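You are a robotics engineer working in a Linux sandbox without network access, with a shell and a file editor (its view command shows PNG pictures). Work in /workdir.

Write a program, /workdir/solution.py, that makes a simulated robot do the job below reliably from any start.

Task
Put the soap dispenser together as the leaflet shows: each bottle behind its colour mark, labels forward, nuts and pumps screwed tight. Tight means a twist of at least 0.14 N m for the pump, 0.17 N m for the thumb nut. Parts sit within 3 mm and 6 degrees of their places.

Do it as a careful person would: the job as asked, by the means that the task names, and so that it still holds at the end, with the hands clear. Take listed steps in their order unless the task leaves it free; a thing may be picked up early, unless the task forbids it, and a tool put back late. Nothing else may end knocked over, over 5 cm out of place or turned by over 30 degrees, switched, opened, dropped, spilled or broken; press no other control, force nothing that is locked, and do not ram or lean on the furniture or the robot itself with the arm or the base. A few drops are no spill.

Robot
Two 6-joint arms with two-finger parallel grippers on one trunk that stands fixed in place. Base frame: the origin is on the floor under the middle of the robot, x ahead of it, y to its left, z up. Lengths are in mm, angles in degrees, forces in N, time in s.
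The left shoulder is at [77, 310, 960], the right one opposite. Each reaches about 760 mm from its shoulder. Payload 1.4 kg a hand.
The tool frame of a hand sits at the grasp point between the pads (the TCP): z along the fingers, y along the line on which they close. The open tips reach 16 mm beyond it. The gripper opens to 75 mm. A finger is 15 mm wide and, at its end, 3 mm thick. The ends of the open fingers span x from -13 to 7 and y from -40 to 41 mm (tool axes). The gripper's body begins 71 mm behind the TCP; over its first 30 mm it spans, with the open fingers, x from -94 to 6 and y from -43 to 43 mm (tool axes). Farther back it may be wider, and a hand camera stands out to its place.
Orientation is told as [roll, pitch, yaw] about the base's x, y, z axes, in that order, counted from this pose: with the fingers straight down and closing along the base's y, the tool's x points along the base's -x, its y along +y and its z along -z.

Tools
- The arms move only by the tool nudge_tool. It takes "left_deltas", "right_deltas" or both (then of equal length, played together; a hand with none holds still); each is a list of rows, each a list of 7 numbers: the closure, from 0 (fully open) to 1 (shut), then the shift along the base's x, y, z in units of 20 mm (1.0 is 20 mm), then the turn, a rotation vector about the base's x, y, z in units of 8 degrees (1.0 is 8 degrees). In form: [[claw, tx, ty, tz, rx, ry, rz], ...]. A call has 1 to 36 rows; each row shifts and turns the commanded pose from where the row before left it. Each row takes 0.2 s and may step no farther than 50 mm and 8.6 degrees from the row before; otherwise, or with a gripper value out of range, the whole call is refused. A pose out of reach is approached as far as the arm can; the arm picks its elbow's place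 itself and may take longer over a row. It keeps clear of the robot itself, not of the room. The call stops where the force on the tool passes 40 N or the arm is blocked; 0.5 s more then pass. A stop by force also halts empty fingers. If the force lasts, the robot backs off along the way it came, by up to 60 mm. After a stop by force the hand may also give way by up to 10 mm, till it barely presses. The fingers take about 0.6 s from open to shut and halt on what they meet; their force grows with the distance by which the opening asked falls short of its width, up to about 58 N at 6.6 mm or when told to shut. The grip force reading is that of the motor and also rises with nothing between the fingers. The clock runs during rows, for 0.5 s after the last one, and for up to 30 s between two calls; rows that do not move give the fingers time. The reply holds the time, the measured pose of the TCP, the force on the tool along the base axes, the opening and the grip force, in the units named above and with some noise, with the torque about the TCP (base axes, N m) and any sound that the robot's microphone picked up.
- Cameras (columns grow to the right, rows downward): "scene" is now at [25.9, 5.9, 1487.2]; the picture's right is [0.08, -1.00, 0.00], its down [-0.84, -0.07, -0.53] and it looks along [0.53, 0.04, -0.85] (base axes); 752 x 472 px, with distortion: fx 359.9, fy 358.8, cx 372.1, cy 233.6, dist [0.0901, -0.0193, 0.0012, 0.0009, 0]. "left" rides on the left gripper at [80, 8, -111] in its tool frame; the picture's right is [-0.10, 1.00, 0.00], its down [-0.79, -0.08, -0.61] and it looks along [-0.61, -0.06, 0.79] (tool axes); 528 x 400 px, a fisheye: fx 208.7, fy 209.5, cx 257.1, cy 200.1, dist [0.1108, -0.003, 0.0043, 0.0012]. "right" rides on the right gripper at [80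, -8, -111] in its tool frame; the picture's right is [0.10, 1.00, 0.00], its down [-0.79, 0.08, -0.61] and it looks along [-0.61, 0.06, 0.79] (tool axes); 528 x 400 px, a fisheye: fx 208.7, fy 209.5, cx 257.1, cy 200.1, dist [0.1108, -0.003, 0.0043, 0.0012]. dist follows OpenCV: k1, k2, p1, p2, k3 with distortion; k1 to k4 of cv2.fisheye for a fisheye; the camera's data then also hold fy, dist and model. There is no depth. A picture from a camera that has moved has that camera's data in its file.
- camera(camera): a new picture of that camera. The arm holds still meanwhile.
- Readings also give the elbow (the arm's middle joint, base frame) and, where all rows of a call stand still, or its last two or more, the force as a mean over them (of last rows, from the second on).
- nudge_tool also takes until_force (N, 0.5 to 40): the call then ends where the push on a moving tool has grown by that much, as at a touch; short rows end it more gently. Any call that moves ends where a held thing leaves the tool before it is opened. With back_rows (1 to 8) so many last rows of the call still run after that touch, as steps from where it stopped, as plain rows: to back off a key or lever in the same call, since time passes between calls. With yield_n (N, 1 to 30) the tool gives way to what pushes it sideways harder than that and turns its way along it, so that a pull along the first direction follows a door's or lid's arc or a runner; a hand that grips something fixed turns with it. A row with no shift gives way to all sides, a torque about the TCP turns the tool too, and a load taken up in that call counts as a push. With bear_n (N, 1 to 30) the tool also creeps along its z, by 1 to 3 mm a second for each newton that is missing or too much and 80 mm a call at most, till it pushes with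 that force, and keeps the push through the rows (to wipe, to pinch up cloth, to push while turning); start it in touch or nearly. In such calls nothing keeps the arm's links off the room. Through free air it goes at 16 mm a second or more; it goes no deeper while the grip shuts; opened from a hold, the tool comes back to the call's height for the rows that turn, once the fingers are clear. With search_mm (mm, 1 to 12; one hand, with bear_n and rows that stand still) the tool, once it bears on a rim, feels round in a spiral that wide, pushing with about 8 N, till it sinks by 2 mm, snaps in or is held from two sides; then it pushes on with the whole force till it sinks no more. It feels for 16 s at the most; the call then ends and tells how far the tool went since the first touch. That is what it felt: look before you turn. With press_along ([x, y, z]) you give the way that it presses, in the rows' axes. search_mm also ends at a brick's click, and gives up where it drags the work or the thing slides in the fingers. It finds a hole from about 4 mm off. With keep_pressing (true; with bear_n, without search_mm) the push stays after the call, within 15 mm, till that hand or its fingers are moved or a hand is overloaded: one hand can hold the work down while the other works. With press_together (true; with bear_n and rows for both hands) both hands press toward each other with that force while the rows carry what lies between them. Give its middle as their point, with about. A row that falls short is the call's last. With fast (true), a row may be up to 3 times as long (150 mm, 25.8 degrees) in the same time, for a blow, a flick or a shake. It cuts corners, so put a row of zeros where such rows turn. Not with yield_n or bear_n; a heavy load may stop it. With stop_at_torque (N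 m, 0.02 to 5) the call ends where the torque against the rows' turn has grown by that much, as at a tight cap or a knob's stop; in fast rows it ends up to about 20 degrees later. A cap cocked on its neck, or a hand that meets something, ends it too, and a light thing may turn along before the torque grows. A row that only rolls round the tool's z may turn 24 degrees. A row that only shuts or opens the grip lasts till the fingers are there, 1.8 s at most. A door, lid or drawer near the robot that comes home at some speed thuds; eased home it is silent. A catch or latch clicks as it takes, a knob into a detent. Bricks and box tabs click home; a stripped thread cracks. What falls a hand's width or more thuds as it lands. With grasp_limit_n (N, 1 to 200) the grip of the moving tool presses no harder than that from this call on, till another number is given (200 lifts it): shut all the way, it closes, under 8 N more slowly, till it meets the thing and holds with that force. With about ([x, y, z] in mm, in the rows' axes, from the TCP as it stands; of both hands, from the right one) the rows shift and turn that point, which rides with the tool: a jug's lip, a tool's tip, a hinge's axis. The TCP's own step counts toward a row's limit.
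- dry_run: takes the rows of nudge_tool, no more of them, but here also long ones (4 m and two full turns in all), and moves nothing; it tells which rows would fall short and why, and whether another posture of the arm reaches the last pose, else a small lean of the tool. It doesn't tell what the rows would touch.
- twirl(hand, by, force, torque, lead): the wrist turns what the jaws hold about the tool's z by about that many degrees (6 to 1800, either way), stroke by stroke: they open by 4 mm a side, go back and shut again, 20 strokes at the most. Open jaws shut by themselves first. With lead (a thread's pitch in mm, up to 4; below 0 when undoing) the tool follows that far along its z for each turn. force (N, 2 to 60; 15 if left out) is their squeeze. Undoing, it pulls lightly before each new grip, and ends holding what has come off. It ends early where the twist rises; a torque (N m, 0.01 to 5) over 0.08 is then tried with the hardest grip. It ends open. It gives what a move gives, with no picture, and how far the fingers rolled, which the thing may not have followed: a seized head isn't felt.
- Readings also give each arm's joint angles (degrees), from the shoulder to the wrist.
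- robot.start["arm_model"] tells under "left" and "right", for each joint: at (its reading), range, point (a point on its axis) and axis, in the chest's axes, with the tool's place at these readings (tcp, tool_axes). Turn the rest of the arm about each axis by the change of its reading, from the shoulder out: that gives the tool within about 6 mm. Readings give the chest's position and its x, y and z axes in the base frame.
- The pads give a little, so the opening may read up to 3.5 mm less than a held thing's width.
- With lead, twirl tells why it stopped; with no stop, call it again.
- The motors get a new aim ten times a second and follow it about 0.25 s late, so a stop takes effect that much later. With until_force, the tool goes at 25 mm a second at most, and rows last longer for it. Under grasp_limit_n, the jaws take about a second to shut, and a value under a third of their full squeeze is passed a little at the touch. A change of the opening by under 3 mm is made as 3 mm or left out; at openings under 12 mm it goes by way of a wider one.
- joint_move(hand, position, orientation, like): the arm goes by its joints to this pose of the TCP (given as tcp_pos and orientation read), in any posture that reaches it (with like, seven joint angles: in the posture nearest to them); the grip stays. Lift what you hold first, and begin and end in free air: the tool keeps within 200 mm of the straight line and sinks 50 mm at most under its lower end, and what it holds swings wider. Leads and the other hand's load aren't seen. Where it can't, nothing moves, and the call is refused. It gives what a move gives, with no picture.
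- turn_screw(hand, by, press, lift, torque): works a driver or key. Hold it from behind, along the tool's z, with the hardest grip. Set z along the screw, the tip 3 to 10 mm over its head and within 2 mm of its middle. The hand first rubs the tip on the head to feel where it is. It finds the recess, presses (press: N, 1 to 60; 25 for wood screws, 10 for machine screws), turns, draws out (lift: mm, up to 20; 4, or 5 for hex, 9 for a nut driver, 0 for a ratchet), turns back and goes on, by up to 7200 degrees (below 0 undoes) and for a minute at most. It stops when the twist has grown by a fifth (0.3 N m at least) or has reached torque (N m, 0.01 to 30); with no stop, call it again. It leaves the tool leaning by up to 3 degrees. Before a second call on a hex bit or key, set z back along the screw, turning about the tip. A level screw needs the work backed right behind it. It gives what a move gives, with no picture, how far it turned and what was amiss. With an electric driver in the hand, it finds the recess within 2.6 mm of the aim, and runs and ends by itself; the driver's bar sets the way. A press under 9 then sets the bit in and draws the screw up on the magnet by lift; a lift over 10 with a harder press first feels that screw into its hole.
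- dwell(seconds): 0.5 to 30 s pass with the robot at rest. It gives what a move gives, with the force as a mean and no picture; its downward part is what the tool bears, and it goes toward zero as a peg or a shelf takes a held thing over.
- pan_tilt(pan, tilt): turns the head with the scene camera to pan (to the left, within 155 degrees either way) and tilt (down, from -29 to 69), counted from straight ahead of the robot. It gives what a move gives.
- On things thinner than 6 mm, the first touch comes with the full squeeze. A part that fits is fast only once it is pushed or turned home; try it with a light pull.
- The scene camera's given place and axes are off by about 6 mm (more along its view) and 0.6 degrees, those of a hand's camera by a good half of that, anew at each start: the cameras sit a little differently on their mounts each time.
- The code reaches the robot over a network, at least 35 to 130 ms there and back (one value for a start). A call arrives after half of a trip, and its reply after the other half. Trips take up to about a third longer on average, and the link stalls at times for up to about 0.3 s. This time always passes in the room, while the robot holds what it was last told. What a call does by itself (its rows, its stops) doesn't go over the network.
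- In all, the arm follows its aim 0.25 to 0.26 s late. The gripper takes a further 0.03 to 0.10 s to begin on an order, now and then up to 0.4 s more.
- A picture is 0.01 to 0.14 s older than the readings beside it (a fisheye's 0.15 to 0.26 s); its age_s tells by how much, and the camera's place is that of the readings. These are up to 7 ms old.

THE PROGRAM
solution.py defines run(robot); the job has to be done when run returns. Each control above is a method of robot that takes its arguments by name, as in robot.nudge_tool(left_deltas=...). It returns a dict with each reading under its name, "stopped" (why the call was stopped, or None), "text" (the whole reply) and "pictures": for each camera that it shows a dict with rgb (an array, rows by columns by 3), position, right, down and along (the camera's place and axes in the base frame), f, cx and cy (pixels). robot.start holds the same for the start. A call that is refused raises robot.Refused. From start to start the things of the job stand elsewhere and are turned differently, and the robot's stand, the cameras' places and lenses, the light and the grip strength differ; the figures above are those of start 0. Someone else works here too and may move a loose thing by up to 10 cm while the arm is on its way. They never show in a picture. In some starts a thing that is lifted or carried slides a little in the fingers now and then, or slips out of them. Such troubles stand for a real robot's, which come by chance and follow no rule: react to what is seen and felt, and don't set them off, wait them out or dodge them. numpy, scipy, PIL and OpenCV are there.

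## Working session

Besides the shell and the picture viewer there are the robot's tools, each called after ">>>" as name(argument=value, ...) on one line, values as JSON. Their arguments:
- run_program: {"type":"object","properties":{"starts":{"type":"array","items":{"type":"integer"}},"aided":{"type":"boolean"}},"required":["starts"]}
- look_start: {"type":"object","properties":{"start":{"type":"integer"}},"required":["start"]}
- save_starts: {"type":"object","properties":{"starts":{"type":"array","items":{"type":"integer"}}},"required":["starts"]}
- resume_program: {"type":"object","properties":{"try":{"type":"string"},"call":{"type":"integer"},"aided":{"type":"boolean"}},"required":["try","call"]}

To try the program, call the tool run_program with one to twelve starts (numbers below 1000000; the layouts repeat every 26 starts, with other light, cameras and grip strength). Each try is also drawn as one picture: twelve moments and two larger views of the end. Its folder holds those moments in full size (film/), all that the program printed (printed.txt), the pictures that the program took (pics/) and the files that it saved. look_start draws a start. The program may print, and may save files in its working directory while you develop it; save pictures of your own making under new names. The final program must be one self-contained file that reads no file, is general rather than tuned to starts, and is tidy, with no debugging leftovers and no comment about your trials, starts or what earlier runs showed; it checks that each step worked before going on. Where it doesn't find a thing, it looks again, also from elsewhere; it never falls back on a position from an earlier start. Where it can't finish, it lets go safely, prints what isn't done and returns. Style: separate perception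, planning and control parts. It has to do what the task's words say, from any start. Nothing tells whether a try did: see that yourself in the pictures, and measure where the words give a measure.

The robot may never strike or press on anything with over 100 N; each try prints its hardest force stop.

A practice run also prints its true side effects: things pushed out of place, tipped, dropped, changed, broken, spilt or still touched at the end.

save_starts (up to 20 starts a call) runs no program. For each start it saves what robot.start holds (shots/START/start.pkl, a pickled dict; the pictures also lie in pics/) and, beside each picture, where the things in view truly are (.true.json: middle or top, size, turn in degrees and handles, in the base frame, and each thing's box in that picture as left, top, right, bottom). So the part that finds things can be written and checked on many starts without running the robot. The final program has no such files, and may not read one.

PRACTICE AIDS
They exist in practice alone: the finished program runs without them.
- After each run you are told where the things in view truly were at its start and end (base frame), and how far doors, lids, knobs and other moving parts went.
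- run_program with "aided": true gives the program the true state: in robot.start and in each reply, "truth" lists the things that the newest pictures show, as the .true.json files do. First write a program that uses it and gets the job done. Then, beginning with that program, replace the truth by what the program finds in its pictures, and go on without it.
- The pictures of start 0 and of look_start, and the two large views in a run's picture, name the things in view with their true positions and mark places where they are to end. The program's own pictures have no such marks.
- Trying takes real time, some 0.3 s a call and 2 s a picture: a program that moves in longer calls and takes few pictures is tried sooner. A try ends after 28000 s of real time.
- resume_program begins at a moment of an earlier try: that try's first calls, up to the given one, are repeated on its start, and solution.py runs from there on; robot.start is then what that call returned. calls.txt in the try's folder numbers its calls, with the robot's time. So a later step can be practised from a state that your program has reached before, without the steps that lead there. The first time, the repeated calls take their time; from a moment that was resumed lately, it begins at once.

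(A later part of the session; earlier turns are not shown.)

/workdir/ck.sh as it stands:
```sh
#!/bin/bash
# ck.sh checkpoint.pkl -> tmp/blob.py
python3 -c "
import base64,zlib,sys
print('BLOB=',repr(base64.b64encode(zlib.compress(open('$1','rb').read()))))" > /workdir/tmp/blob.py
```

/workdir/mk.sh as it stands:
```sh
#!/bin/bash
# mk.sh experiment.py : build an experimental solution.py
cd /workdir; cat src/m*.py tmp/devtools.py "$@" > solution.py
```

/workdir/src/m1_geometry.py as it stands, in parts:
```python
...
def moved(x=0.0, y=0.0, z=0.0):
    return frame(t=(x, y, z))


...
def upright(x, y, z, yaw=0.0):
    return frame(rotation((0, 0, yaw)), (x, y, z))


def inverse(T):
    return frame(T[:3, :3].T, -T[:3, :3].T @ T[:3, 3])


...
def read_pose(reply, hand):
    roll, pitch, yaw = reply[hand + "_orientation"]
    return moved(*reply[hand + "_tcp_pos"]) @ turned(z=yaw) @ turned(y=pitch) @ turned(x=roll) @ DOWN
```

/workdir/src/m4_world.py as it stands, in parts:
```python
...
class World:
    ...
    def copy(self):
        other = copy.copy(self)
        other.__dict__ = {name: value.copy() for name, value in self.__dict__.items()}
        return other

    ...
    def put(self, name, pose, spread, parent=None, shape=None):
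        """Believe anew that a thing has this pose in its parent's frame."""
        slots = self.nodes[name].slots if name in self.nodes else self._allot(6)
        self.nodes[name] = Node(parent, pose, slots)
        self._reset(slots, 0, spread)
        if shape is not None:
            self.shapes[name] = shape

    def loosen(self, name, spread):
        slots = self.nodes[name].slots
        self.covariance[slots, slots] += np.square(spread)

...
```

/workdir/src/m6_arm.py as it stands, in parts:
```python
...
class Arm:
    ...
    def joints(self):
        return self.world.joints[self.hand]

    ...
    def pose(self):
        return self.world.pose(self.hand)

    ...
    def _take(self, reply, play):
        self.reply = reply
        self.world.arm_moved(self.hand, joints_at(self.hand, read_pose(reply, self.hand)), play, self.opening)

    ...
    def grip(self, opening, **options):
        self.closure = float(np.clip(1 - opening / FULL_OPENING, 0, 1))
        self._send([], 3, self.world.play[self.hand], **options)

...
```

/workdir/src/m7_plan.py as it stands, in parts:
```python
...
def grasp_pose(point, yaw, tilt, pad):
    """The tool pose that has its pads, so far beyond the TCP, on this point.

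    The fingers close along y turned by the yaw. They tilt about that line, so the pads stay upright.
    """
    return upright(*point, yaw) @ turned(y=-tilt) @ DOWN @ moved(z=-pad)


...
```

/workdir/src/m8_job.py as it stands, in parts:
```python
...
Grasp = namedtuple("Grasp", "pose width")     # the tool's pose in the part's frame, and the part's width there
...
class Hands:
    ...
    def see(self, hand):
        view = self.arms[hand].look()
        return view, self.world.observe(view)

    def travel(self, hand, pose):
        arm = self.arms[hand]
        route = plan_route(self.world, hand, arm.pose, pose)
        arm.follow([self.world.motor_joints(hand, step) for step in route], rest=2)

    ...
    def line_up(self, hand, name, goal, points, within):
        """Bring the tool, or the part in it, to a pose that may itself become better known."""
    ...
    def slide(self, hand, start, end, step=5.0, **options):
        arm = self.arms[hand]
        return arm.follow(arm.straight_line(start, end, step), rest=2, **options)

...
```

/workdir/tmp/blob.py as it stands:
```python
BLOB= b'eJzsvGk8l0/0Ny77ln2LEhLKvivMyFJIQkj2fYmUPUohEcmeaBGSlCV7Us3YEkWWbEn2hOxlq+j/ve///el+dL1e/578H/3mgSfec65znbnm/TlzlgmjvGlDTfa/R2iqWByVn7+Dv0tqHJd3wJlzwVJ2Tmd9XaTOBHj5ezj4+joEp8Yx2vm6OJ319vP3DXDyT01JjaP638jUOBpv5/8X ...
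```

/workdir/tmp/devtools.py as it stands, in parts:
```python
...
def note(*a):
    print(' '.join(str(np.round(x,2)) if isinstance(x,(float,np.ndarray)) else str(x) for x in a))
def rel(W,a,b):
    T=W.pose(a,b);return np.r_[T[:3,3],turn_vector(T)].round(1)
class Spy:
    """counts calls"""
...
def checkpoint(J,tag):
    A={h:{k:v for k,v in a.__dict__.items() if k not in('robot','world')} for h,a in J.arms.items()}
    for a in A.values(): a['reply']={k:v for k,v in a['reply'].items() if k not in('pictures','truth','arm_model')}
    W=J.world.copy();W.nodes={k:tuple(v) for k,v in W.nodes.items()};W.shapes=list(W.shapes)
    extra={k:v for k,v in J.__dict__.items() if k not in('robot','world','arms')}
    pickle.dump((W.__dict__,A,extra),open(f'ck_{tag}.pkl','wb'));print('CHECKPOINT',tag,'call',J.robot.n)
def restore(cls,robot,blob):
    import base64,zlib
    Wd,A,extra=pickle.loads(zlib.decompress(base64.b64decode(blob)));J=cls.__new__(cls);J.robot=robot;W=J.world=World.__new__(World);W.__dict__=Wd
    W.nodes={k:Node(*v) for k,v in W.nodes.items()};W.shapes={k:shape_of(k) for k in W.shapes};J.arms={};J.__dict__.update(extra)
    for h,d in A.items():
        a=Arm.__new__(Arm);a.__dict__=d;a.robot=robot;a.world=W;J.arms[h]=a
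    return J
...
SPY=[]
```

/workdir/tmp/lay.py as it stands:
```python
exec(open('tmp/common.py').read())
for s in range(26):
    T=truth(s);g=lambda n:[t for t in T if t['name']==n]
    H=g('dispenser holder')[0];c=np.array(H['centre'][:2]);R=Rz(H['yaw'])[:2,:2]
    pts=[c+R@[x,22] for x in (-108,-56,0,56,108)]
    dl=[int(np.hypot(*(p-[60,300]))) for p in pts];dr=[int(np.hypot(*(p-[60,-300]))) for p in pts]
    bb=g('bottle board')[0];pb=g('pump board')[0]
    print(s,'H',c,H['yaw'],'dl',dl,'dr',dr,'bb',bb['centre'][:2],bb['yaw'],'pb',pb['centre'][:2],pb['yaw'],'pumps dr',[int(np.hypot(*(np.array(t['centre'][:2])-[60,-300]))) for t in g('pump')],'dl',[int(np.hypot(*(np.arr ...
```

```bash
cd /workdir; cat src/m6_arm.py src/m7_plan.py src/m8_job.py
```

```text
# ==================================================================================================
# Control
# ==================================================================================================

FULL_OPENING = 75.0
TRAVEL_STEP = np.array([4.0, 4, 4, 6, 6, 8])      # degrees of each joint in one row
BACKSWING = np.array([0.9, 0.9, 0.9, 0.9, 1.2, 1.2])
FRICTION = np.array([[-0.45, -1.3, -0.85, -0.55, -0.55, -0.53], [0.45, 0.9, 0.6, 0.55, 0.55, 0.53]])


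class Trouble(Exception):
    """A step did not work out."""


def eased(count):
    """Shares of a move, one for each row, that start and end gently."""
    t = np.arange(1, count + 1) / count
    return 0.4 * t + 0.6 * t * t * (3 - 2 * t)


class Arm:
    """One arm. It is sent to true poses; the world model turns them into motor angles.

    A joint stops short of its command by its friction, so each command leads by what that joint
    was last seen to trail in that direction.
    """

    def __init__(self, robot, world, hand):
        self.robot, self.world, self.hand = robot, world, hand
        self.reply = robot.start
        self.command = read_pose(robot.start, hand)
        self.aim = self.joints.copy()
        self.way = np.ones(6)
        self.trail = FRICTION.copy()
        self.closure = 0.0

    @property
    def joints(self):
        return self.world.joints[self.hand]

    @property
    def pose(self):
        return self.world.pose(self.hand)

    @property
    def opening(self):
        return self.reply[self.hand + "_gripper_width"]

    def _take(self, reply, play):
        self.reply = reply
        self.world.arm_moved(self.hand, joints_at(self.hand, read_pose(reply, self.hand)), play, self.opening)

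    def _send(self, commands, rest, play, **options):
        """Play commanded joint angles, one row each unless a step is too long for a row."""
        rows = []
        for joints in commands:
            pose = tool_at(self.hand, joints)
            shift, turn = pose[:3, 3] - self.command[:3, 3], turn_vector(pose[:3, :3] @ self.command[:3, :3].T)
            count = 1 + int(max(length(shift) / 49, length(turn) / 8.5))
            rows += [[self.closure, *(shift / 20 / count).tolist(), *(turn / 8 / count).tolist()]] * count
            self.command = pose
        rows += [[self.closure] + [0.0] * 6] * rest
        for first in range(0, len(rows), 36):
            reply = self.robot.nudge_tool(**{self.hand + "_deltas": rows[first:first + 36]}, **options)
            self._take(reply, play)
            if reply["stopped"]:
                self.command, self.aim = read_pose(reply, self.hand), self.joints.copy()
                return False
        return True

    def follow(self, path, rest=1, free=True, **options):
        """Go through these motor angles. In free air, learn from where the joints end."""
        play, commands, run = self.world.play[self.hand], [], np.zeros(6)
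        for joints in path:
            step = np.where((joints - self.aim) * self.way > -0.1, self.way * np.maximum((joints - self.aim) * self.way, 0),
                            joints - self.aim)
            run = np.where(step * self.way < 0, 0, run) + abs(step)
            self.way = np.where(step * self.way < 0, -self.way, self.way)
            self.aim = self.aim + step
            play = np.clip(play + step / 0.2, -1, 1)
            commands.append(self.aim + self.trail[(self.way > 0).astype(int), range(6)])
        done = self._send(commands, rest, play, **options)
        if done and free:
            self.trail[(self.way > 0).astype(int), range(6)] += 0.6 * (run > 0.6) * np.clip(self.aim - self.joints, -1, 1)
        return done

    def joint_line(self, start, end, pace=1.0):
        count = max(2, int(np.ceil((abs(end - start) / TRAVEL_STEP).max() / pace)))
        return [start + (end - start) * share for share in eased(count)]

    def straight_line(self, start, end, step):
        """Motor angles along the straight line between two true poses."""
        span = max(length(end[:3, 3] - start[:3, 3]), 2.5 * length(turn_vector(inverse(start) @ end)))
        path = [self.world.motor_joints(self.hand, blend(start, end, share))
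                for share in eased(max(2, int(np.ceil(span / step))))]
        return path

    def settle(self, pose, rise=12.0, swing=1.0, rows=4):
        """Come to a pose from a little above it, with every joint moving, so that none is left stuck."""
        end = self.world.motor_joints(self.hand, pose)
        way = end - self.world.motor_joints(self.hand, moved(z=rise) @ pose)
        way = np.where(abs(way) > 0.25, np.sign(way), (1, 1, 1, 1, -1, 1)) * np.maximum(abs(way), swing * BACKSWING)
        end = self.world.motor_joints(self.hand, pose, np.sign(way))
        return self.follow(self.joint_line(self.aim, end - way) + [end - way]
                           + [end - way * (1 - (i + 1) / rows) for i in range(rows)], rest=2)

    def grip(self, opening, **options):
        self.closure = float(np.clip(1 - opening / FULL_OPENING, 0, 1))
        self._send([], 3, self.world.play[self.hand], **options)

    def look(self, camera=None):
        camera = camera or self.hand
        return self.world.view(self.robot.camera(camera=camera)["pictures"][camera], camera)


def hand_pose(hand, point, tilt=0.0, spin=0.0):
    """A tool pose at this point with the fingers tilted away from the shoulder."""
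    x, y = np.subtract(point, shoulder(hand))[:2]
    return upright(*point, np.arctan2(y, x) / DEGREE) @ turned(y=-tilt) @ turned(z=spin) @ DOWN


# ==================================================================================================
# Planning: grasps and routes
# ==================================================================================================

FINGER_SECTIONS = ((16, -6, 2.5), (6, -14, 4), (-4, -23, 5.5), (-14, -32, 7), (-28, -44, 13),
                   (-44, -60, 20), (-62, -78, 25))        # z, least x and thickness of a finger
GOOD_CLEARANCE = 25.0


def grid(*axes):
    return np.stack(np.meshgrid(*axes, indexing="ij"), -1).reshape(-1, len(axes))


def hand_points(opening):
    """Points on the fingers, the gripper's body and the camera, in the tool frame."""
    parts = [grid(np.linspace(x, 8, 2 + (8 - x) // 14), side * (opening / 2 + np.array([0, thick])), [z])
             for z, x, thick in FINGER_SECTIONS for side in (-1, 1)]
    parts.append(grid(np.linspace(-94, 6, 6), np.linspace(-45, 45, 5), [-71, -101, -140]))
    parts.append(grid([30, 58, 80, 104], [-28, 0, 28], [-92, -135]))
    return np.vstack(parts)


def part_points(shape):
    return shape.rows[::1 + len(shape.rows) // 80, :3]


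def clearance(points, solids):
    """The least distance of these points from the table and the things on it."""
    least = points[:, 2].min() - TABLE
    for shape, pose in solids:
        local = carry(inverse(pose), points)
        low, high = shape.rows[:, :3].min(0) - GOOD_CLEARANCE, shape.rows[:, :3].max(0) + GOOD_CLEARANCE
        local = local[((local > low) & (local < high)).all(1)]
        if len(local):
            least = min(least, shape.gap(local).min())
    return least


def grasp_pose(point, yaw, tilt, pad):
    """The tool pose that has its pads, so far beyond the TCP, on this point.

    The fingers close along y turned by the yaw. They tilt about that line, so the pads stay upright.
    """
    return upright(*point, yaw) @ turned(y=-tilt) @ DOWN @ moved(z=-pad)


def reach_room(world, hand, poses):
    return min(joint_room(world.motor_joints(hand, pose)) for pose in poses)


def to_polar(hand, pose):
    """A tool pose as radius, bearing and height about the shoulder, and yaw against that bearing, pitch and roll."""
    x, y, _ = pose[:3, 3] - shoulder(hand)
    R, bearing = pose @ DOWN, np.arctan2(y, x) / DEGREE
    return np.array([np.hypot(x, y), bearing, pose[2, 3], wrap(heading(R) - bearing),
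                     -np.arcsin(R[2, 0]) / DEGREE, np.arctan2(R[2, 1], R[2, 2]) / DEGREE])


def from_polar(hand, polar):
    radius, bearing, z, yaw, pitch, roll = polar
    return (upright(*shoulder(hand)[:2], z, bearing) @ upright(radius, 0, 0, yaw)
            @ turned(y=pitch) @ turned(x=roll) @ DOWN)


def polar_line(a, b, step):
    span = max(length(np.r_[b[0] - a[0], (b[1] - a[1]) * 7, b[2] - a[2]]), 4 * abs(b[3:] - a[3:]).max())
    return [a + (b - a) * share for share in eased(1 + int(span / step))]


def plan_route(world, hand, start, goal):
    """Tool poses, one for each row, that lead up from the start, across, and down to the goal."""
    held = [name for name in world.shapes if world.parent(name) == hand]
    points = np.vstack([hand_points(world.openings[hand])]
                       + [carry(world.pose(name, hand), part_points(world.shapes[name])) for name in held])
    solids = world.solids(*held)
    ends = [to_polar(hand, start), to_polar(hand, goal)]

    def reachable(polar):
        return joint_room(world.motor_joints(hand, from_polar(hand, polar))) > 1.5

    def raised(polar, z):
        while polar[2] + 1 < z and reachable(polar + min(10, z - polar[2]) * np.eye(6)[2]):
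            polar = polar + min(10, z - polar[2]) * np.eye(6)[2]
        return polar

    def rate(stops):
        line = stops[:1] + [polar for a, b in zip(stops, stops[1:]) for polar in polar_line(a, b, 14)]
        if not all(map(reachable, line[1:-1])):
            return -np.inf
        return clearance(np.vstack([carry(from_polar(hand, polar), points) for polar in line]), solids)

    def choices():
        lowest = max(ends[0][2], ends[1][2])
        levels = [(z, raised(ends[0], z), raised(ends[1], z)) for z in lowest + np.arange(0, max(20, 1030 - lowest), 20)]
        for _, a, b in levels:
            yield [a, b]
        chance = np.random.default_rng(0)
        for _ in range(150):
            z, a, b = levels[chance.integers(len(levels))]
            middle = a + (b - a) * chance.uniform(0.1, 0.9, 6)
            middle[:3] = middle[0] + chance.uniform(-110, 30), middle[1] + chance.uniform(-15, 15), z
            yield [a, middle, b]

    best, stops = -np.inf, None
    for choice in choices():
        rating = rate(choice)
        if rating > best + 1:
            best, stops = rating, choice
        if best > GOOD_CLEARANCE - 1:
            break
    if best < 3:
        raise Trouble(f"no clear way for the {hand} arm")
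    stops = [ends[0], *stops, ends[1]]
    return [from_polar(hand, polar) for a, b in zip(stops, stops[1:]) if abs(a - b).max() > 0.01
            for polar in polar_line(a, b, 22)]


# ==================================================================================================
# Planning: the job
# ==================================================================================================

Grasp = namedtuple("Grasp", "pose width")     # the tool's pose in the part's frame, and the part's width there
COLOURS = {"orange bottle": -PITCH, "white bottle": 0.0, "green bottle": PITCH}    # x of each colour mark


class Hands:
    """Moves that are watched with the hand cameras: travelling, lining up, taking and letting go."""

    def __init__(self, robot):
        self.robot, self.world = robot, World(robot.start)
        self.arms = {hand: Arm(robot, self.world, hand) for hand in SIDE}

    def see(self, hand):
        view = self.arms[hand].look()
        return view, self.world.observe(view)

    def travel(self, hand, pose):
        arm = self.arms[hand]
        route = plan_route(self.world, hand, arm.pose, pose)
        arm.follow([self.world.motor_joints(hand, step) for step in route], rest=2)

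    def park(self, hand):
        self.travel(hand, from_polar(hand, (290, 62 * SIDE[hand], 985, 0, -12, 0)))

    def line_up(self, hand, name, goal, points, within):
        """Bring the tool, or the part in it, to a pose that may itself become better known."""
        world, arm = self.world, self.arms[hand]

        def miss():
            errors = carry(world.pose(name), points) - carry(goal(), points)
            return max(length(errors[:, :2]).max(), abs(errors[:, 2]).max() / 2.5)

        for looks in range(6):
            for tries in range(5):
                if miss() < within * (0.8 + 0.1 * (tries + looks)):
                    break
                arm.settle(goal() @ world.pose(hand, name))
            self.see(hand)
            note("line up", name, tries, miss())
            if miss() < within * (1 + 0.1 * looks):
                return

    def slide(self, hand, start, end, step=5.0, **options):
        arm = self.arms[hand]
        return arm.follow(arm.straight_line(start, end, step), rest=2, **options)

    def take(self, hand, name, grasp, above, force):
        """Grip a part, coming down on it from so far above."""
        world, arm = self.world, self.arms[hand]

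        def goal(height):
            return moved(z=height) @ world.pose(name) @ grasp.pose

        arm.grip(grasp.width + 18)
        self.travel(hand, goal(above + 35))
        self.see(hand)
        self.slide(hand, goal(above + 35), goal(above))
        self.line_up(hand, hand, lambda: goal(above), np.array([[0, -15, 8], [0, 15, 8]]), 1.8)
        self.slide(hand, goal(above), goal(0))
        note("at grasp", (inverse(goal(0)) @ arm.pose)[:3, 3])
        arm.grip(0, grasp_limit_n=force)
        note("gripped", arm.opening, (inverse(goal(0)) @ arm.pose)[:3, 3])
        world.put(name, world.pose(name, hand), (1.5, 1.5, 1.5, 2, 2, 2), hand)
        self.see(hand)
        return goal

    def let_go(self, hand, name, parent, pose, spread, opening):
        self.arms[hand].grip(opening)
        self.world.put(name, pose, spread, parent)
```

```bash
cd /workdir; cat tmp/devtools.py tmp/bg.py tmp/lib.py; echo ------; cat tmp/e9.py; echo ------; cat tmp/e10.py; echo -----; cat tmp/e11.py
```

```text
import pickle,time
np.set_printoptions(suppress=True,linewidth=200,precision=2)
LOG=[]
def save(): pickle.dump(LOG,open('log.pkl','wb'))
def true_poses(tr):
    out={};n={'pump':0,'nut':0}
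    for t in tr:
        k={'dispenser holder':'holder','lock plate':'plate','thumb nut':'nut','drip pan':'pan','pump':'pump','bottle board':'bottle board','pump board':'pump board','shampoo refill bottle':'orange bottle','conditioner refill bottle':'white bottle','body wash refill bottle':'green bottle'}.get(t['name'])
        if not k: continue
        T=upright(*t['centre'][:2],t['foot_top_z'][0],t['yaw'])
        if k=='pump': T=T@moved(0,5.5,60)
        if k in n: n[k]+=1;k+=f' {n[k]}'
        out[k]=T
    return out
def shape_of(k):
    return holder_shape() if k=='holder' else board_shape(k[0]=='p') if 'board' in k else bottle_shape() if 'bottle' in k else plate_shape() if k=='plate' else pan_shape() if k=='pan' else nut_shape() if 'nut' in k else pump_shape()
def draw(world,view,names=None,sc=2,crop=True,rgb=None,pad=15):
    O=[view.outline(world.shapes[n],world.pose(n),world.solids(n)) for n in names or world.shapes];uv=np.vstack([o.pixels for o in O]);h,w=view.free.shape
    x0,y0,x1,y1=0,0,w,h
    if crop and len(uv): x0,y0=np.maximum(uv.min(0)-pad,0).astype(int);x1,y1=np.minimum(uv.max(0)+pad,[w,h]).astype(int)
    im=(255*np.clip(view.light/view.middle*.3,0,1)**(1/2.2)*(.6+.4*view.free[...,None])).astype(np.uint8)
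    im=cv2.resize(np.ascontiguousarray(im[y0:y1,x0:x1,::-1]),None,fx=sc,fy=sc,interpolation=cv2.INTER_CUBIC)
    for u,v in uv: cv2.circle(im,(int(((u-x0+.5)*sc-.5)*16),int(((v-y0+.5)*sc-.5)*16)),11,(255,0,255),-1,cv2.LINE_AA,4)
    return im
def note(*a):
    print(' '.join(str(np.round(x,2)) if isinstance(x,(float,np.ndarray)) else str(x) for x in a))
def rel(W,a,b):
    T=W.pose(a,b);return np.r_[T[:3,3],turn_vector(T)].round(1)
class Spy:
    """counts calls"""
    def __init__(s,r): s._r=r;s.n=0;s.start=r.start;s.Refused=r.Refused;s.truth=r.start.get('truth');s.last=None
    def __getattr__(s,k):
        f=getattr(s._r,k)
        def g(**kw):
            s.n+=1;out=f(**kw);s.last=out
            if out.get('truth'): s.truth=out['truth']
            if out.get('stopped'): print('STOP',k,out['stopped'])
            return out
        return g
def checkpoint(J,tag):
    A={h:{k:v for k,v in a.__dict__.items() if k not in('robot','world')} for h,a in J.arms.items()}
    for a in A.values(): a['reply']={k:v for k,v in a['reply'].items() if k not in('pictures','truth','arm_model')}
    W=J.world.copy();W.nodes={k:tuple(v) for k,v in W.nodes.items()};W.shapes=list(W.shapes)
    extra={k:v for k,v in J.__dict__.items() if k not in('robot','world','arms')}
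    pickle.dump((W.__dict__,A,extra),open(f'ck_{tag}.pkl','wb'));print('CHECKPOINT',tag,'call',J.robot.n)
def restore(cls,robot,blob):
    import base64,zlib
    Wd,A,extra=pickle.loads(zlib.decompress(base64.b64decode(blob)));J=cls.__new__(cls);J.robot=robot;W=J.world=World.__new__(World);W.__dict__=Wd
    W.nodes={k:Node(*v) for k,v in W.nodes.items()};W.shapes={k:shape_of(k) for k in W.shapes};J.arms={};J.__dict__.update(extra)
    for h,d in A.items():
        a=Arm.__new__(Arm);a.__dict__=d;a.robot=robot;a.world=W;J.arms[h]=a
    return J
_observe=World.observe
def observe(self,view,*a,**k):
    m=_observe(self,view,*a,**k)
    if SPY and self is SPY[1]:
        cv2.imwrite('o_%03d.jpg'%SPY[0].n,draw(self,view,crop=False,sc=2),[1,88])
    return m
World.observe=observe
SPY=[]
def best_grasp(W,hand,name,target,point,pad,yaws,tilts,lift):
    c=[]
    for yaw in yaws:
        for tilt in tilts:
            g=grasp_pose(point,yaw,tilt,pad)
            room=reach_room(W,hand,[moved(z=z)@T@g for T in (W.pose(name),target) for z in (0,lift)])
            c.append((min(room,15)-.15*abs(tilt),room,yaw,tilt,g))
    b=max(c,key=lambda x:x[0]);note('grasp',name,b[:4]);return b[4]
import glob,json,pickle,time,sys,os
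for _f in sorted(glob.glob('/workdir/src/m*.py')): exec(compile(open(_f).read(),_f,'exec'))
np.set_printoptions(suppress=True,linewidth=200,precision=2)
def truth(s):
    T={}
    for c in ('scene','left','right'):
        for t in json.load(open(f'/workdir/shots/{s%26}/pics/000_{c}.true.json'))['things']: T[(t['name'],tuple(t['centre']))]=t
    return list(T.values())
def true_poses(tr):
    out={};n={'pump':0,'nut':0}
    for t in tr:
        k={'dispenser holder':'holder','lock plate':'plate','thumb nut':'nut','drip pan':'pan','pump':'pump','bottle board':'bottle board','pump board':'pump board','shampoo refill bottle':'orange bottle','conditioner refill bottle':'white bottle','body wash refill bottle':'green bottle'}.get(t['name'])
        if not k: continue
        T=upright(*t['centre'][:2],t['foot_top_z'][0],t['yaw'])
        if k=='pump': T=T@moved(0,5.5,60)
        if k in n: n[k]+=1;k+=f' {n[k]}'
        out[k]=T
    return out
def shape_of(k):
    return holder_shape() if k=='holder' else board_shape(k[0]=='p') if 'board' in k else bottle_shape() if 'bottle' in k else plate_shape() if k=='plate' else pan_shape() if k=='pan' else nut_shape() if 'nut' in k else pump_shape()
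def draw(world,view,names=None,sc=2,crop=True,rgb=None,pad=15):
    O=[view.outline(world.shapes[n],world.pose(n),world.solids(n)) for n in names or world.shapes];uv=np.vstack([o.pixels for o in O]);h,w=view.free.shape
    x0,y0,x1,y1=0,0,w,h
    if crop and len(uv): x0,y0=np.maximum(uv.min(0)-pad,0).astype(int);x1,y1=np.minimum(uv.max(0)+pad,[w,h]).astype(int)
    im=(255*np.clip(view.light/view.middle*.3,0,1)**(1/2.2)*(.6+.4*view.free[...,None])).astype(np.uint8)
    im=cv2.resize(np.ascontiguousarray(im[y0:y1,x0:x1,::-1]),None,fx=sc,fy=sc,interpolation=cv2.INTER_CUBIC)
    for u,v in uv: cv2.circle(im,(int(((u-x0+.5)*sc-.5)*16),int(((v-y0+.5)*sc-.5)*16)),11,(255,0,255),-1,cv2.LINE_AA,4)
    return im
def tile(ims,cols,f='/workdir/tmp/a.png',maxw=1600):
    ims=list(ims);rows=[]
    for i in range(0,len(ims),cols):
        h=max(m.shape[0] for m in ims[i:i+cols]);rows.append(np.hstack([cv2.copyMakeBorder(m,0,h-m.shape[0],0,2,0) for m in ims[i:i+cols]]))
    w=max(r.shape[1] for r in rows);m=np.vstack([cv2.copyMakeBorder(r,0,2,0,w-r.shape[1],0) for r in rows])
    if w>maxw: m=cv2.resize(m,None,fx=maxw/w,fy=maxw/w,interpolation=cv2.INTER_AREA)
    cv2.imwrite(f,m)
------
def best_grasp(W,hand,name,target,point,pad,yaws,tilts,lift):
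    c=[]
    for yaw in yaws:
        for tilt in tilts:
            g=grasp_pose(point,yaw,tilt,pad)
            room=reach_room(W,hand,[moved(z=z)@T@g for T in (W.pose(name),target) for z in (0,lift)])
            c.append((min(room,15)-.15*abs(tilt),room,yaw,tilt,g))
    b=max(c,key=lambda x:x[0]);note('grasp',name,b[:4]);return b[4]
def run(robot):
    robot=Spy(robot);J=Hands(robot);W=J.world;SPY[:]=robot,W
    J.park('right');J.park('left');v=J.arms['left'].look('scene')
    for k,T in true_poses(robot.truth).items(): W.put(k,T,spread_on_plane(3,2),None,shape_of(k))
    W.observe(v);H=W.pose('holder')[:3,3]
    for spin in (-50,50):
        J.travel('left',hand_pose('left',(H[0]+20,H[1]+80,960),10,spin));J.see('left')
    L=J.arms['left']
    for name in sorted(COLOURS,key=lambda n:length(W.pose(n)[:2,3]-shoulder('left')[:2])):
        seat=moved(COLOURS[name],ROW,BASE[2])
        g=Grasp(best_grasp(W,'left',name,W.pose('holder')@seat,(0,0,105),6,range(0,360,15),range(-10,41,5),60),2*NECK)
        J.take('left',name,g,28,25)
        J.slide('left',L.pose,moved(z=30)@L.pose);W.loosen(name,(1,.3,1,.5,2,1));J.see('left');note('in hand',rel(W,name,'left'),inverse(g.pose)[:3,3])
        goal=lambda z:W.pose('holder')@moved(z=z)@seat
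        J.travel('left',goal(55)@W.pose('left',name));W.loosen(name,(1,.3,1,.5,1,1));J.see('left')
        J.line_up('left',name,lambda:goal(35),grid([-20,20],[-20,20],[0]),1.5)
        note('hover',rel(W,name,'holder'))
        G=W.pose('left',name);J.slide('left',goal(35)@G,goal(-2)@G,4,free=False);note('down',rel(W,name,'holder'),L.reply['left_force'])
        J.see('left');note('seen',rel(W,name,'holder'))
        J.let_go('left',name,'holder',seat,spread_on_plane(1,1.5),40)
        J.slide('left',L.pose,moved(z=40)@L.pose,10);J.see('left');note('placed',rel(W,name,'holder'))
    J.park('left');checkpoint(J,'bottles')
    R=J.arms['right'];P=W.pose('pump board')[:3,3]
    for spin in (-50,50):
        J.travel('right',hand_pose('right',(P[0],P[1],950),10,spin));J.see('right')
    seat=moved(0,ROW,POST_TOP)
    if abs(wrap(heading(W.pose('holder'))-heading(W.pose('plate'))))>90: seat=seat@turned(z=180)
    g=Grasp(best_grasp(W,'right','plate',W.pose('holder')@seat,(0,0,2),11,(0,180),range(0,41,5),40),42)
    name='plate';J.take('right',name,g,16,40)
    J.slide('right',R.pose,moved(z=40)@R.pose);W.loosen(name,(1,.3,1,.5,2,1));J.see('right');note('in hand',rel(W,name,'right'),inverse(g.pose)[:3,3],R.reply['right_force'])
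    goal=lambda z:W.pose('holder')@moved(z=z)@seat
    J.travel('right',goal(50)@W.pose('right',name));W.loosen(name,(1,.3,1,.5,1,1));J.see('right')
    J.line_up('right',name,lambda:goal(27),grid([-POST,POST],[0],[0]),1.2)
    note('hover',rel(W,name,'holder'));checkpoint(J,'plate_hover')
    G=W.pose('right',name);J.slide('right',goal(27)@G,goal(0)@G,3,free=False);note('down',rel(W,name,'holder'),R.reply['right_force'])
    W.loosen(name,(1,.3,1,.5,2,1));J.see('right');note('seen',rel(W,name,'holder'))
    J.let_go('right',name,'holder',seat,(1,1,3,2,2,1),55)
    J.slide('right',R.pose,moved(z=40)@R.pose,10);J.see('right');note('placed',rel(W,name,'holder'))
    J.park('right');W.observe(R.look('scene'));checkpoint(J,'plate')
------
def run(robot):
    robot=Spy(robot);robot.n=81;J=restore(Hands,robot,BLOB);W=J.world;SPY[:]=robot,W
    W.put('pump board',upright(404,-120,740,-96),spread_on_plane(3,2),None,shape_of('pump board'))
    for n in COLOURS: W.put(n,moved(z=2)@W.pose(n,'holder'),spread_on_plane(.5,.5),'holder')
    R=J.arms['right'];P=W.pose('pump board')[:3,3]
    for spin in (-50,50):
        J.travel('right',hand_pose('right',(P[0],P[1],950),10,spin));J.see('right')
    seat=moved(0,ROW,POST_TOP)
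    if abs(wrap(heading(W.pose('holder'))-heading(W.pose('plate'))))>90: seat=seat@turned(z=180)
    g=Grasp(best_grasp(W,'right','plate',W.pose('holder')@seat,(0,0,2),11,(0,180),range(0,41,5),40),42)
    name='plate';J.take('right',name,g,16,40)
    J.slide('right',R.pose,moved(z=40)@R.pose);W.loosen(name,(1,.3,1,.5,2,1));J.see('right');note('in hand',rel(W,name,'right'),inverse(g.pose)[:3,3],R.reply['right_force'])
    goal=lambda z:W.pose('holder')@moved(z=z)@seat
    J.travel('right',goal(50)@W.pose('right',name));W.loosen(name,(1,.3,1,.5,1,1));J.see('right')
    J.line_up('right',name,lambda:goal(28),grid([-POST,POST],[0],[0]),1.2)
    note('hover',rel(W,name,'holder'));checkpoint(J,'plate_hover')
    G=W.pose('right',name);J.slide('right',goal(28)@G,goal(0)@G,3,free=False);note('down',rel(W,name,'holder'),R.reply['right_force'])
    W.loosen(name,(1,.3,1,.5,2,1));J.see('right');note('seen',rel(W,name,'holder'))
    J.let_go('right',name,'holder',seat,(1,1,3,2,2,1),55)
    J.slide('right',R.pose,moved(z=40)@R.pose,10);J.see('right');note('placed',rel(W,name,'holder'))
    J.park('right');W.observe(R.look('scene'));checkpoint(J,'plate')
-----
def run(robot):
    robot=Spy(robot);robot.n=112;J=restore(Hands,robot,BLOB);W=J.world;SPY[:]=robot,W
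    R=J.arms['right'];name='nut 1'
    seat=moved(-POST,ROW,POST_TOP+4)
    p=W.pose(name)[:3,3];az=np.degrees(np.arctan2(p[1]+300,p[0]-60))
    W.put(name,upright(*p,az),spread_on_plane(2,0))
    g=Grasp(grasp_pose((0,0,11.5),0,10,9),24.4)
    J.take('right',name,g,18,40)
    J.slide('right',R.pose,moved(z=40)@R.pose);W.loosen(name,(1,.3,1,.5,2,0));J.see('right');note('in hand',rel(W,name,'right'),inverse(g.pose)[:3,3],R.reply['right_force'])
    p=(W.pose('holder')@seat)[:3,3];az=np.degrees(np.arctan2(p[1]+300,p[0]-60))
    goal=lambda z,a=0:upright(*(W.pose('holder')@moved(z=z)@seat)[:3,3],az+80+a)
    J.travel('right',goal(40)@W.pose('right',name));W.loosen(name,(1,.3,1,.5,1,0));J.see('right')
    J.line_up('right',name,lambda:goal(13),np.zeros((1,3)),.7)
    note('hover',rel(W,name,'holder'));checkpoint(J,'nut_hover')
    G=W.pose('right',name);z0=13
    for z in (10,7,4,1,-2):
        J.slide('right',goal(z0)@G,goal(z)@G,2,free=False);z0=z;note('down',z,rel(W,name,'holder'),R.reply['right_force'],R.reply['right_wrist_torque'])
    J.see('right');note('seen',rel(W,name,'holder'))
    for a in range(0,-160,-20):
        J.slide('right',goal(-2,a)@G,goal(-2,a-20)@G,12,free=False);note('turn',a,rel(W,name,'holder'),R.reply['right_force'],R.reply['right_wrist_torque'])
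    W.loosen(name,(1,.3,1,.5,2,0));J.see('right');note('seen',rel(W,name,'holder'))
    J.slide('right',goal(-2,-160)@G,R.pose,2,free=False)
    J.let_go('right',name,'holder',W.pose(name,'holder'),(1,1,3,2,2,0),40)
    J.see('right');note('placed',rel(W,name,'holder'))
    J.slide('right',R.pose,moved(z=30)@R.pose,10);J.see('right');note('placed',rel(W,name,'holder'))
    J.park('right');checkpoint(J,'nut')
```

```bash
cd /workdir; ls runs/014_start3 | head -50; tail -5 runs/014_start3/calls.txt; python3 tmp/lay.py | head -40
```

```text
calls.txt
ck_nut.pkl
ck_nut_hover.pkl
film
film.png
o_116.jpg
o_118.jpg
o_121.jpg
o_123.jpg
o_125.jpg
o_131.jpg
o_137.jpg
o_139.jpg
o_145.jpg
o_154.jpg
o_157.jpg
o_159.jpg
pics
printed.txt
solution.py
157 332.2 s camera
158 334.3 s nudge_tool
159 334.4 s camera
160 342.9 s nudge_tool
161 345.4 s nudge_tool
0 H [467.  77.] -64.0 dl [396, 434, 477, 522, 566] dr [614, 593, 575, 562, 555] bb [449.0, 390.0] -83.0 pb [456.0, -215.0] -84.0 pumps dr [524, 514, 512] dl [660, 713, 769]
1 H [429. 134.] -12.0 dl [294, 345, 400, 455, 507] dr [547, 565, 589, 616, 645] bb [443.0, 439.0] -81.0 pb [450.0, -173.0] -89.0 pumps dr [537, 516, 504] dl [640, 686, 737]
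2 H [488. 132.] -49.0 dl [380, 422, 470, 519, 566] dr [646, 636, 630, 628, 631] bb [450.0, 433.0] -90.0 pb [441.0, -150.0] -88.0 pumps dr [537, 514, 499] dl [617, 663, 714]
3 H [370. 115.] 10.0 dl [270, 304, 347, 392, 437] dr [463, 495, 533, 574, 614] bb [396.0, 461.0] -98.0 pb [404.0, -120.0] -96.0 pumps dr [517, 483, 456] dl [585, 625, 670]
4 H [488.  77.] 103.0 dl [544, 505, 466, 430, 401] dr [506, 525, 551, 580, 611] bb [451.0, 382.0] -91.0 pb [463.0, -197.0] -92.0 pumps dr [542, 521, 510] dl [671, 716, 765]
5 H [374. 149.] 18.0 dl [261, 293, 333, 377, 421] dr [482, 518, 561, 606, 649] bb [397.0, 493.0] -87.0 pb [392.0, -136.0] -89.0 pumps dr [499, 471, 452] dl [571, 618, 670]
6 H [444. 138.] 175.0 dl [526, 476, 424, 372, 325] dr [636, 600, 564, 532, 506] bb [383.0, 352.0] -91.0 pb [404.0, -131.0] -85.0 pumps dr [510, 486, 470] dl [569, 619, 672]
7 H [399. 183.] -159.0 dl [458, 416, 373, 334, 302] dr [672, 626, 578, 531, 490] bb [388.0, 454.0] -85.0 pb [401.0, -119.0] -93.0 pumps dr [515, 482, 458] dl [576, 618, 666]
8 H [490.  79.] -13.0 dl [373, 423, 478, 533, 584] dr [537, 561, 591, 624, 658] bb [441.0, 328.0] -78.0 pb [453.0, -171.0] -92.0 pumps dr [541, 517, 502] dl [647, 691, 738]
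9 H [343. 160.] 177.0 dl [424, 375, 325, 276, 233] dr [582, 550, 520, 495, 476] bb [382.0, 458.0] -98.0 pb [409.0, -40.0] -91.0 pumps dr [564, 525, 494] dl [534, 571, 615]
10 H [424. 174.] 28.0 dl [302, 331, 369, 411, 452] dr [512, 557, 607, 657, 705] bb [450.0, 439.0] -92.0 pb [437.0, -170.0] -84.0 pumps dr [523, 506, 498] dl [617, 668, 723]
11 H [484.   7.] -76.0 dl [457, 490, 530, 572, 613] dr [591, 566, 543, 526, 515] bb [402.0, 335.0] -88.0 pb [394.0, -265.0] -94.0 pumps dr [458, 444, 441] dl [673, 724, 778]
12 H [410. 159.] -172.0 dl [483, 436, 388, 343, 303] dr [645, 604, 561, 522, 488] bb [388.0, 386.0] -91.0 pb [381.0, -176.0] -85.0 pumps dr [470, 450, 440] dl [581, 634, 691]
13 H [343. 135.] -28.0 dl [219, 271, 327, 383, 435] dr [542, 539, 540, 548, 560] bb [390.0, 397.0] -89.0 pb [402.0, -143.0] -88.0 pumps dr [504, 478, 462] dl [581, 630, 682]
14 H [433. 111.] 10.0 dl [322, 360, 405, 452, 498] dr [490, 526, 568, 612, 655] bb [463.0, 437.0] -90.0 pb [455.0, -145.0] -85.0 pumps dr [550, 530, 518] dl [618, 666, 717]
15 H [358. 189.] 169.0 dl [428, 377, 322, 268, 218] dr [599, 574, 552, 534, 522] bb [390.0, 438.0] -98.0 pb [408.0, -131.0] -87.0 pumps dr [515, 489, 471] dl [576, 624, 675]
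16 H [365. 136.] 19.0 dl [264, 293, 330, 372, 414] dr [464, 502, 545, 590, 634] bb [374.0, 437.0] -93.0 pb [411.0, -132.0] -89.0 pumps dr [517, 491, 472] dl [583, 630, 680]
17 H [485.  92.] -41.0 dl [377, 426, 479, 532, 583] dr [598, 596, 600, 608, 620] bb [433.0, 364.0] -95.0 pb [456.0, -203.0] -90.0 pumps dr [532, 515, 506] dl [665, 713, 764]
18 H [471. 119.] -77.0 dl [414, 437, 466, 501, 536] dr [668, 636, 605, 578, 556] bb [388.0, 397.0] -82.0 pb [414.0, -173.0] -89.0 pumps dr [502, 480, 468] dl [611, 660, 713]
19 H [369. 118.] -17.0 dl [248, 299, 354, 409, 460] dr [516, 525, 540, 561, 584] bb [393.0, 474.0] -85.0 pb [391.0, -121.0] -90.0 pumps dr [506, 475, 454] dl [562, 608, 659]
20 H [408. 138.] 20.0 dl [298, 329, 368, 411, 454] dr [484, 525, 571, 618, 664] bb [445.0, 433.0] -88.0 pb [453.0, -159.0] -89.0 pumps dr [544, 521, 508] dl [634, 679, 729]
21 H [351. 127.] -22.0 dl [228, 280, 335, 391, 443] dr [526, 529, 538, 552, 570] bb [328.0, 363.0] -88.0 pb [354.0, -177.0] -93.0 pumps dr [448, 420, 401] dl [581, 630, 682]
22 H [403. 131.] -8.0 dl [273, 322, 376, 430, 481] dr [525, 544, 569, 599, 629] bb [395.0, 383.0] -93.0 pb [411.0, -209.0] -87.0 pumps dr [485, 470, 464] dl [628, 681, 737]
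23 H [394. 179.] 165.0 dl [464, 413, 357, 302, 251] dr [609, 585, 563, 546, 534] bb [387.0, 465.0] -92.0 pb [393.0, -108.0] -86.0 pumps dr [513, 485, 465] dl [547, 596, 648]
24 H [495.  57.] 98.0 dl [554, 517, 480, 447, 421] dr [494, 516, 544, 576, 609] bb [500.0, 340.0] -93.0 pb [506.0, -235.0] -91.0 pumps dr [572, 558, 554] dl [726, 772, 821]
25 H [392. 163.] 29.0 dl [283, 308, 342, 381, 420] dr [486, 530, 579, 629, 677] bb [394.0, 444.0] -97.0 pb [408.0, -125.0] -93.0 pumps dr [519, 487, 464] dl [585, 628, 676]
```

```bash
cd /workdir; ./ck.sh runs/014_start3/ck_nut.pkl; cat > tmp/e12.py <<'EOF'
def run(robot):
    robot=Spy(robot);robot.n=161;J=restore(Hands,robot,BLOB);W=J.world;SPY[:]=robot,W
    L=J.arms['left'];name='nut 1'
    p=W.pose(name)[:3,3];az=np.degrees(np.arctan2(p[1]-300,p[0]-60))
    W.put(name,inverse(W.pose('holder'))@upright(*p,az),(1,1,1,0,0,0),'holder')
    g=Grasp(grasp_pose((0,0,11.5),0,0,9),24.4)
    goal=lambda z:moved(z=z)@W.pose(name)@g.pose
    L.grip(42);J.travel('left',goal(50));J.see('left');J.slide('left',goal(50),goal(18))
    J.line_up('left','left',lambda:goal(18),np.array([[0, -15, 8], [0, 15, 8]]),1.5)
    J.slide('left',goal(18),goal(0));J.see('left');note('at',rel(W,name,'holder'),(inverse(goal(0))@L.pose)[:3,3],L.joints)
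    checkpoint(J,'twirl')
    for i in range(3):
        r=robot.twirl(hand='left',by=720,force=15,torque=.2,lead=2)
        print(r['text'][:1200])
        L._take(r,np.zeros(6));L.command=read_pose(r,'left');L.aim=L.joints.copy()
        W.loosen(name,(.3,.3,3,0,0,0));J.see('left');note('seen',rel(W,name,'holder'),(inverse(goal(0))@L.pose)[:3,3],L.joints)
        if 'twist' in r['text'] and i: break
EOF
./mk.sh tmp/blob.py tmp/e12.py
```

```text
(no output)
```

>>> resume_program(try="014_start3", call=161, aided=true)

```text
start 3: the program ran to its end; ended at 604 s after 16 calls; force stops 0; side effects: none; picture: runs/015_start3/film.png
truly, at the start (base frame, mm): dispenser holder middle [370.0, 115.0, 798.0], turned 10.0 degrees; shampoo refill bottle middle [492.0, 391.0, 806.0], turned -98.0 degrees; conditioner refill bottle middle [463.0, 507.0, 806.0], turned -98.0 degrees; body wash refill bottle middle [388.0, 406.0, 806.0], turned -98.0 degrees; lock plate middle [375.0, -52.0, 763.0], turned -6.0 degrees; drip pan middle [302.0, 558.0, 757.0], turned -25.0 degrees; pump middle [520.0, -62.0, 813.0], turned -96.0 degrees; pump middle [513.0, -131.0, 813.0], turned -96.0 degrees; pump middle [506.0, -201.0, 813.0], turned -96.0 degrees; thumb nut middle [319.0, -176.0, 756.0], turned 133.0 degrees; thumb nut middle [431.0, -182.0, 756.0], turned -138.0 degrees; bottle board middle [396.0, 461.0, 744.0], turned -98.0 degrees; note block middle [258.0, 685.0, 780.0], turned -86.0 degrees; steel cup middle [258.0, 780.0, 777.0], turned -90.0 degrees; green caddy middle [435.0, 730.0, 772.0], turned -90.0 degrees; pump board middle [404.0, -120.0, 780.0], turned -96.0 degrees
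truly, at the end (base frame, mm): dispenser holder middle [370.0, 116.0, 798.0], turned 9.0 degrees; shampoo refill bottle middle [312.0, 129.0, 809.0], turned 9.0 degrees; conditioner refill bottle middle [367.0, 138.0, 809.0], turned 10.0 degrees; body wash refill bottle middle [422.0, 147.0, 809.0], turned 9.0 degrees; lock plate middle [367.0, 138.0, 845.0], turned 10.0 degrees; pump middle [520.0, -62.0, 813.0], turned -96.0 degrees; pump middle [513.0, -131.0, 813.0], turned -96.0 degrees; pump middle [506.0, -201.0, 813.0], turned -96.0 degrees; thumb nut middle [260.0, 120.0, 856.0], turned -164.0 degrees; thumb nut middle [431.0, -182.0, 756.0], turned -138.0 degrees; pump board middle [404.0, -120.0, 780.0], turned -96.0 degrees; bottle board middle [396.0, 461.0, 744.0], turned -98.0 degrees; leaflet middle [696.0, 216.0, 873.0], turned -92.0 degrees
]
right_tcp_pos: [192.4, -557.4, 991.2]
right_orientation: [0.1, -12.3, -60.9]
right_force: [0.2, -1.3, 0.8]
right_mean force: [0.38, -0.89, -0.08]
right_wrist_torque: [-0.01, 0.02, -0.05]
right_gripper_width: 40.3
right_grasp_force: 0.1
right_joint angles: [-62.8, 2.0, 0.0, 99.1, 66.6, 89.5, -1.8]
right_elbow: [73.1, -326.0, 1223.8]
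chest position: [-0.1, 0.0, 959.9]
chest axes: [[1.0, 0.0, 0.0], [0.0, 1.0, 0.0], [0.0, 0.0, 1.0]]
head pan, tilt: [13.1, 53.5]
fingers rolled: 348.0
strokes: 7
seen [-107.9   22.2  111.8    0.     0.   -51.5] [-3.88 -4.52  7.5 ] [-43.18  15.57 113.79  51.72  -3.75 -14.55]
time_s: 525.3
left_tcp_pos: [257.9, 117.5, 870.9]
left_orientation: [-3.4, -0.4, -85.5]
left_force: [0.9, -1.7, 1.7]
left_mean force: [1.09, -1.94, 1.15]
left_wrist_torque: [0.05, 0.0, 0.0]
left_gripper_width: 74.6
left_grasp_force: 0.1
left_joint angles: [46.8, 13.4, 0.0, 115.2, 53.2, 87.1, -38.8]
left_elbow: [115.1, 241.0, 1217.1]
right_tcp_pos: [192.1, -556.4, 991.9]
right_orientation: [0.2, -12.3, -60.8]
right_force: [1.0, -1.3, -0.9]
right_mean force: [0.22, -0.49, 0.0]
right_wrist_torque: [-0.04, 0.04, -0.01]
right_gripper_width: 40.3
right_grasp_force: 0.0
right_joint angles: [-62.8, 1.8, 0.0, 99.2, 66.7, 89.4, -1.9]
right_elbow: [73.0, -324.8, 1224.0]
chest position: [-0.1, 0.0, 959.9]
chest axes: [[1.0, 0.0, 0.0], [0.0, 1.0, 0.0], [0.0, 0.0, 1.0]]
head pan, tilt: [13.1, 53.5]
fingers rolled: 496.0
strokes: 6
seen [-108.1   22.3  110.9    0.     0.   -51.5] [-2.42 -2.05  0.71] [-46.75  13.44 115.06  53.31  -2.9  -38.8 ]
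time_s: 603.7
left_tcp_pos: [261.5, 119.2, 863.1]
left_orientation: [-0.9, -2.9, -150.3]
left_force: [1.5, -1.5, 1.2]
left_mean force: [1.35, -1.33, 0.62]
left_wrist_torque: [0.06, 0.02, 0.0]
left_gripper_width: 74.6
left_grasp_force: 0.0
left_joint angles: [49.4, 4.9, 0.0, 126.6, 49.9, 87.3, -100.9]
left_elbow: [88.0, 268.0, 1223.0]
right_tcp_pos: [192.1, -556.0, 992.3]
right_orientation: [0.3, -12.3, -60.8]
right_force: [1.1, -0.4, 0.2]
right_mean force: [0.14, -0.12, 0.1]
right_wrist_torque: [-0.04, 0.06, -0.01]
right_gripper_width: 40.3
right_grasp_force: 0.2
right_joint angles: [-62.8, 1.7, 0.0, 99.2, 66.8, 89.3, -2.0]
right_elbow: [73.0, -324.8, 1224.0]
chest position: [-0.1, 0.0, 959.9]
chest axes: [[1.0, 0.0, 0.0], [0.0, 1.0, 0.0], [0.0, 0.0, 1.0]]
head pan, tilt: [13.1, 53.5]
fingers rolled: 420.0
strokes: 8
seen [-108.1   22.2  108.4    0.     0.   -51.5] [-4.21  1.07  4.92] [ -49.41    4.99  126.57   49.88   -2.68 -100.95]
```

```bash
cd /workdir; grep -v '^right_\|^chest\|^head\|elbow' runs/015_start3/printed.txt | head -80; cat runs/015_start3/calls.txt | tail -17
```

```text
line up left 2 0.5
at [-108.1   22.3  113.     0.     0.   -51.5] [-0.78 -0.77 -1.9 ] [-40.98  14.16 113.15  53.45  -2.41   1.08]
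CHECKPOINT twirl call 171
time_s: 445.9
left_tcp_pos: [257.9, 114.5, 865.5]
left_orientation: [-3.9, 0.1, -57.7]
left_force: [-1.1, 0.2, 1.4]
left_mean force: [-1.42, 0.4, 1.2]
left_wrist_torque: [-0.02, -0.02, 0.05]
left_gripper_width: 74.9
left_grasp_force: 0.1
left_joint angles: [43.2, 15.6, 0.0, 113.8, 51.7, 86.3, -14.6]
fingers rolled: 348.0
strokes: 7
seen [-107.9   22.2  111.8    0.     0.   -51.5] [-3.88 -4.52  7.5 ] [-43.18  15.57 113.79  51.72  -3.75 -14.55]
time_s: 525.3
left_tcp_pos: [257.9, 117.5, 870.9]
left_orientation: [-3.4, -0.4, -85.5]
left_force: [0.9, -1.7, 1.7]
left_mean force: [1.09, -1.94, 1.15]
left_wrist_torque: [0.05, 0.0, 0.0]
left_gripper_width: 74.6
left_grasp_force: 0.1
left_joint angles: [46.8, 13.4, 0.0, 115.2, 53.2, 87.1, -38.8]
fingers rolled: 496.0
strokes: 6
seen [-108.1   22.3  110.9    0.     0.   -51.5] [-2.42 -2.05  0.71] [-46.75  13.44 115.06  53.31  -2.9  -38.8 ]
time_s: 603.7
left_tcp_pos: [261.5, 119.2, 863.1]
left_orientation: [-0.9, -2.9, -150.3]
left_force: [1.5, -1.5, 1.2]
left_mean force: [1.35, -1.33, 0.62]
left_wrist_torque: [0.06, 0.02, 0.0]
left_gripper_width: 74.6
left_grasp_force: 0.0
left_joint angles: [49.4, 4.9, 0.0, 126.6, 49.9, 87.3, -100.9]
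fingers rolled: 420.0
strokes: 8
seen [-108.1   22.2  108.4    0.     0.   -51.5] [-4.21  1.07  4.92] [ -49.41    4.99  126.57   49.88   -2.68 -100.95]
161 345.4 s nudge_tool
162 346.6 s nudge_tool
163 354.5 s nudge_tool
164 355.8 s nudge_tool
165 355.9 s camera
166 358.7 s nudge_tool
167 361.1 s nudge_tool
168 363.4 s nudge_tool
169 363.5 s camera
170 365.7 s nudge_tool
171 365.7 s camera
172 445.9 s twirl
173 445.9 s camera
174 525.3 s twirl
175 525.4 s camera
176 603.7 s twirl
177 603.7 s camera
```

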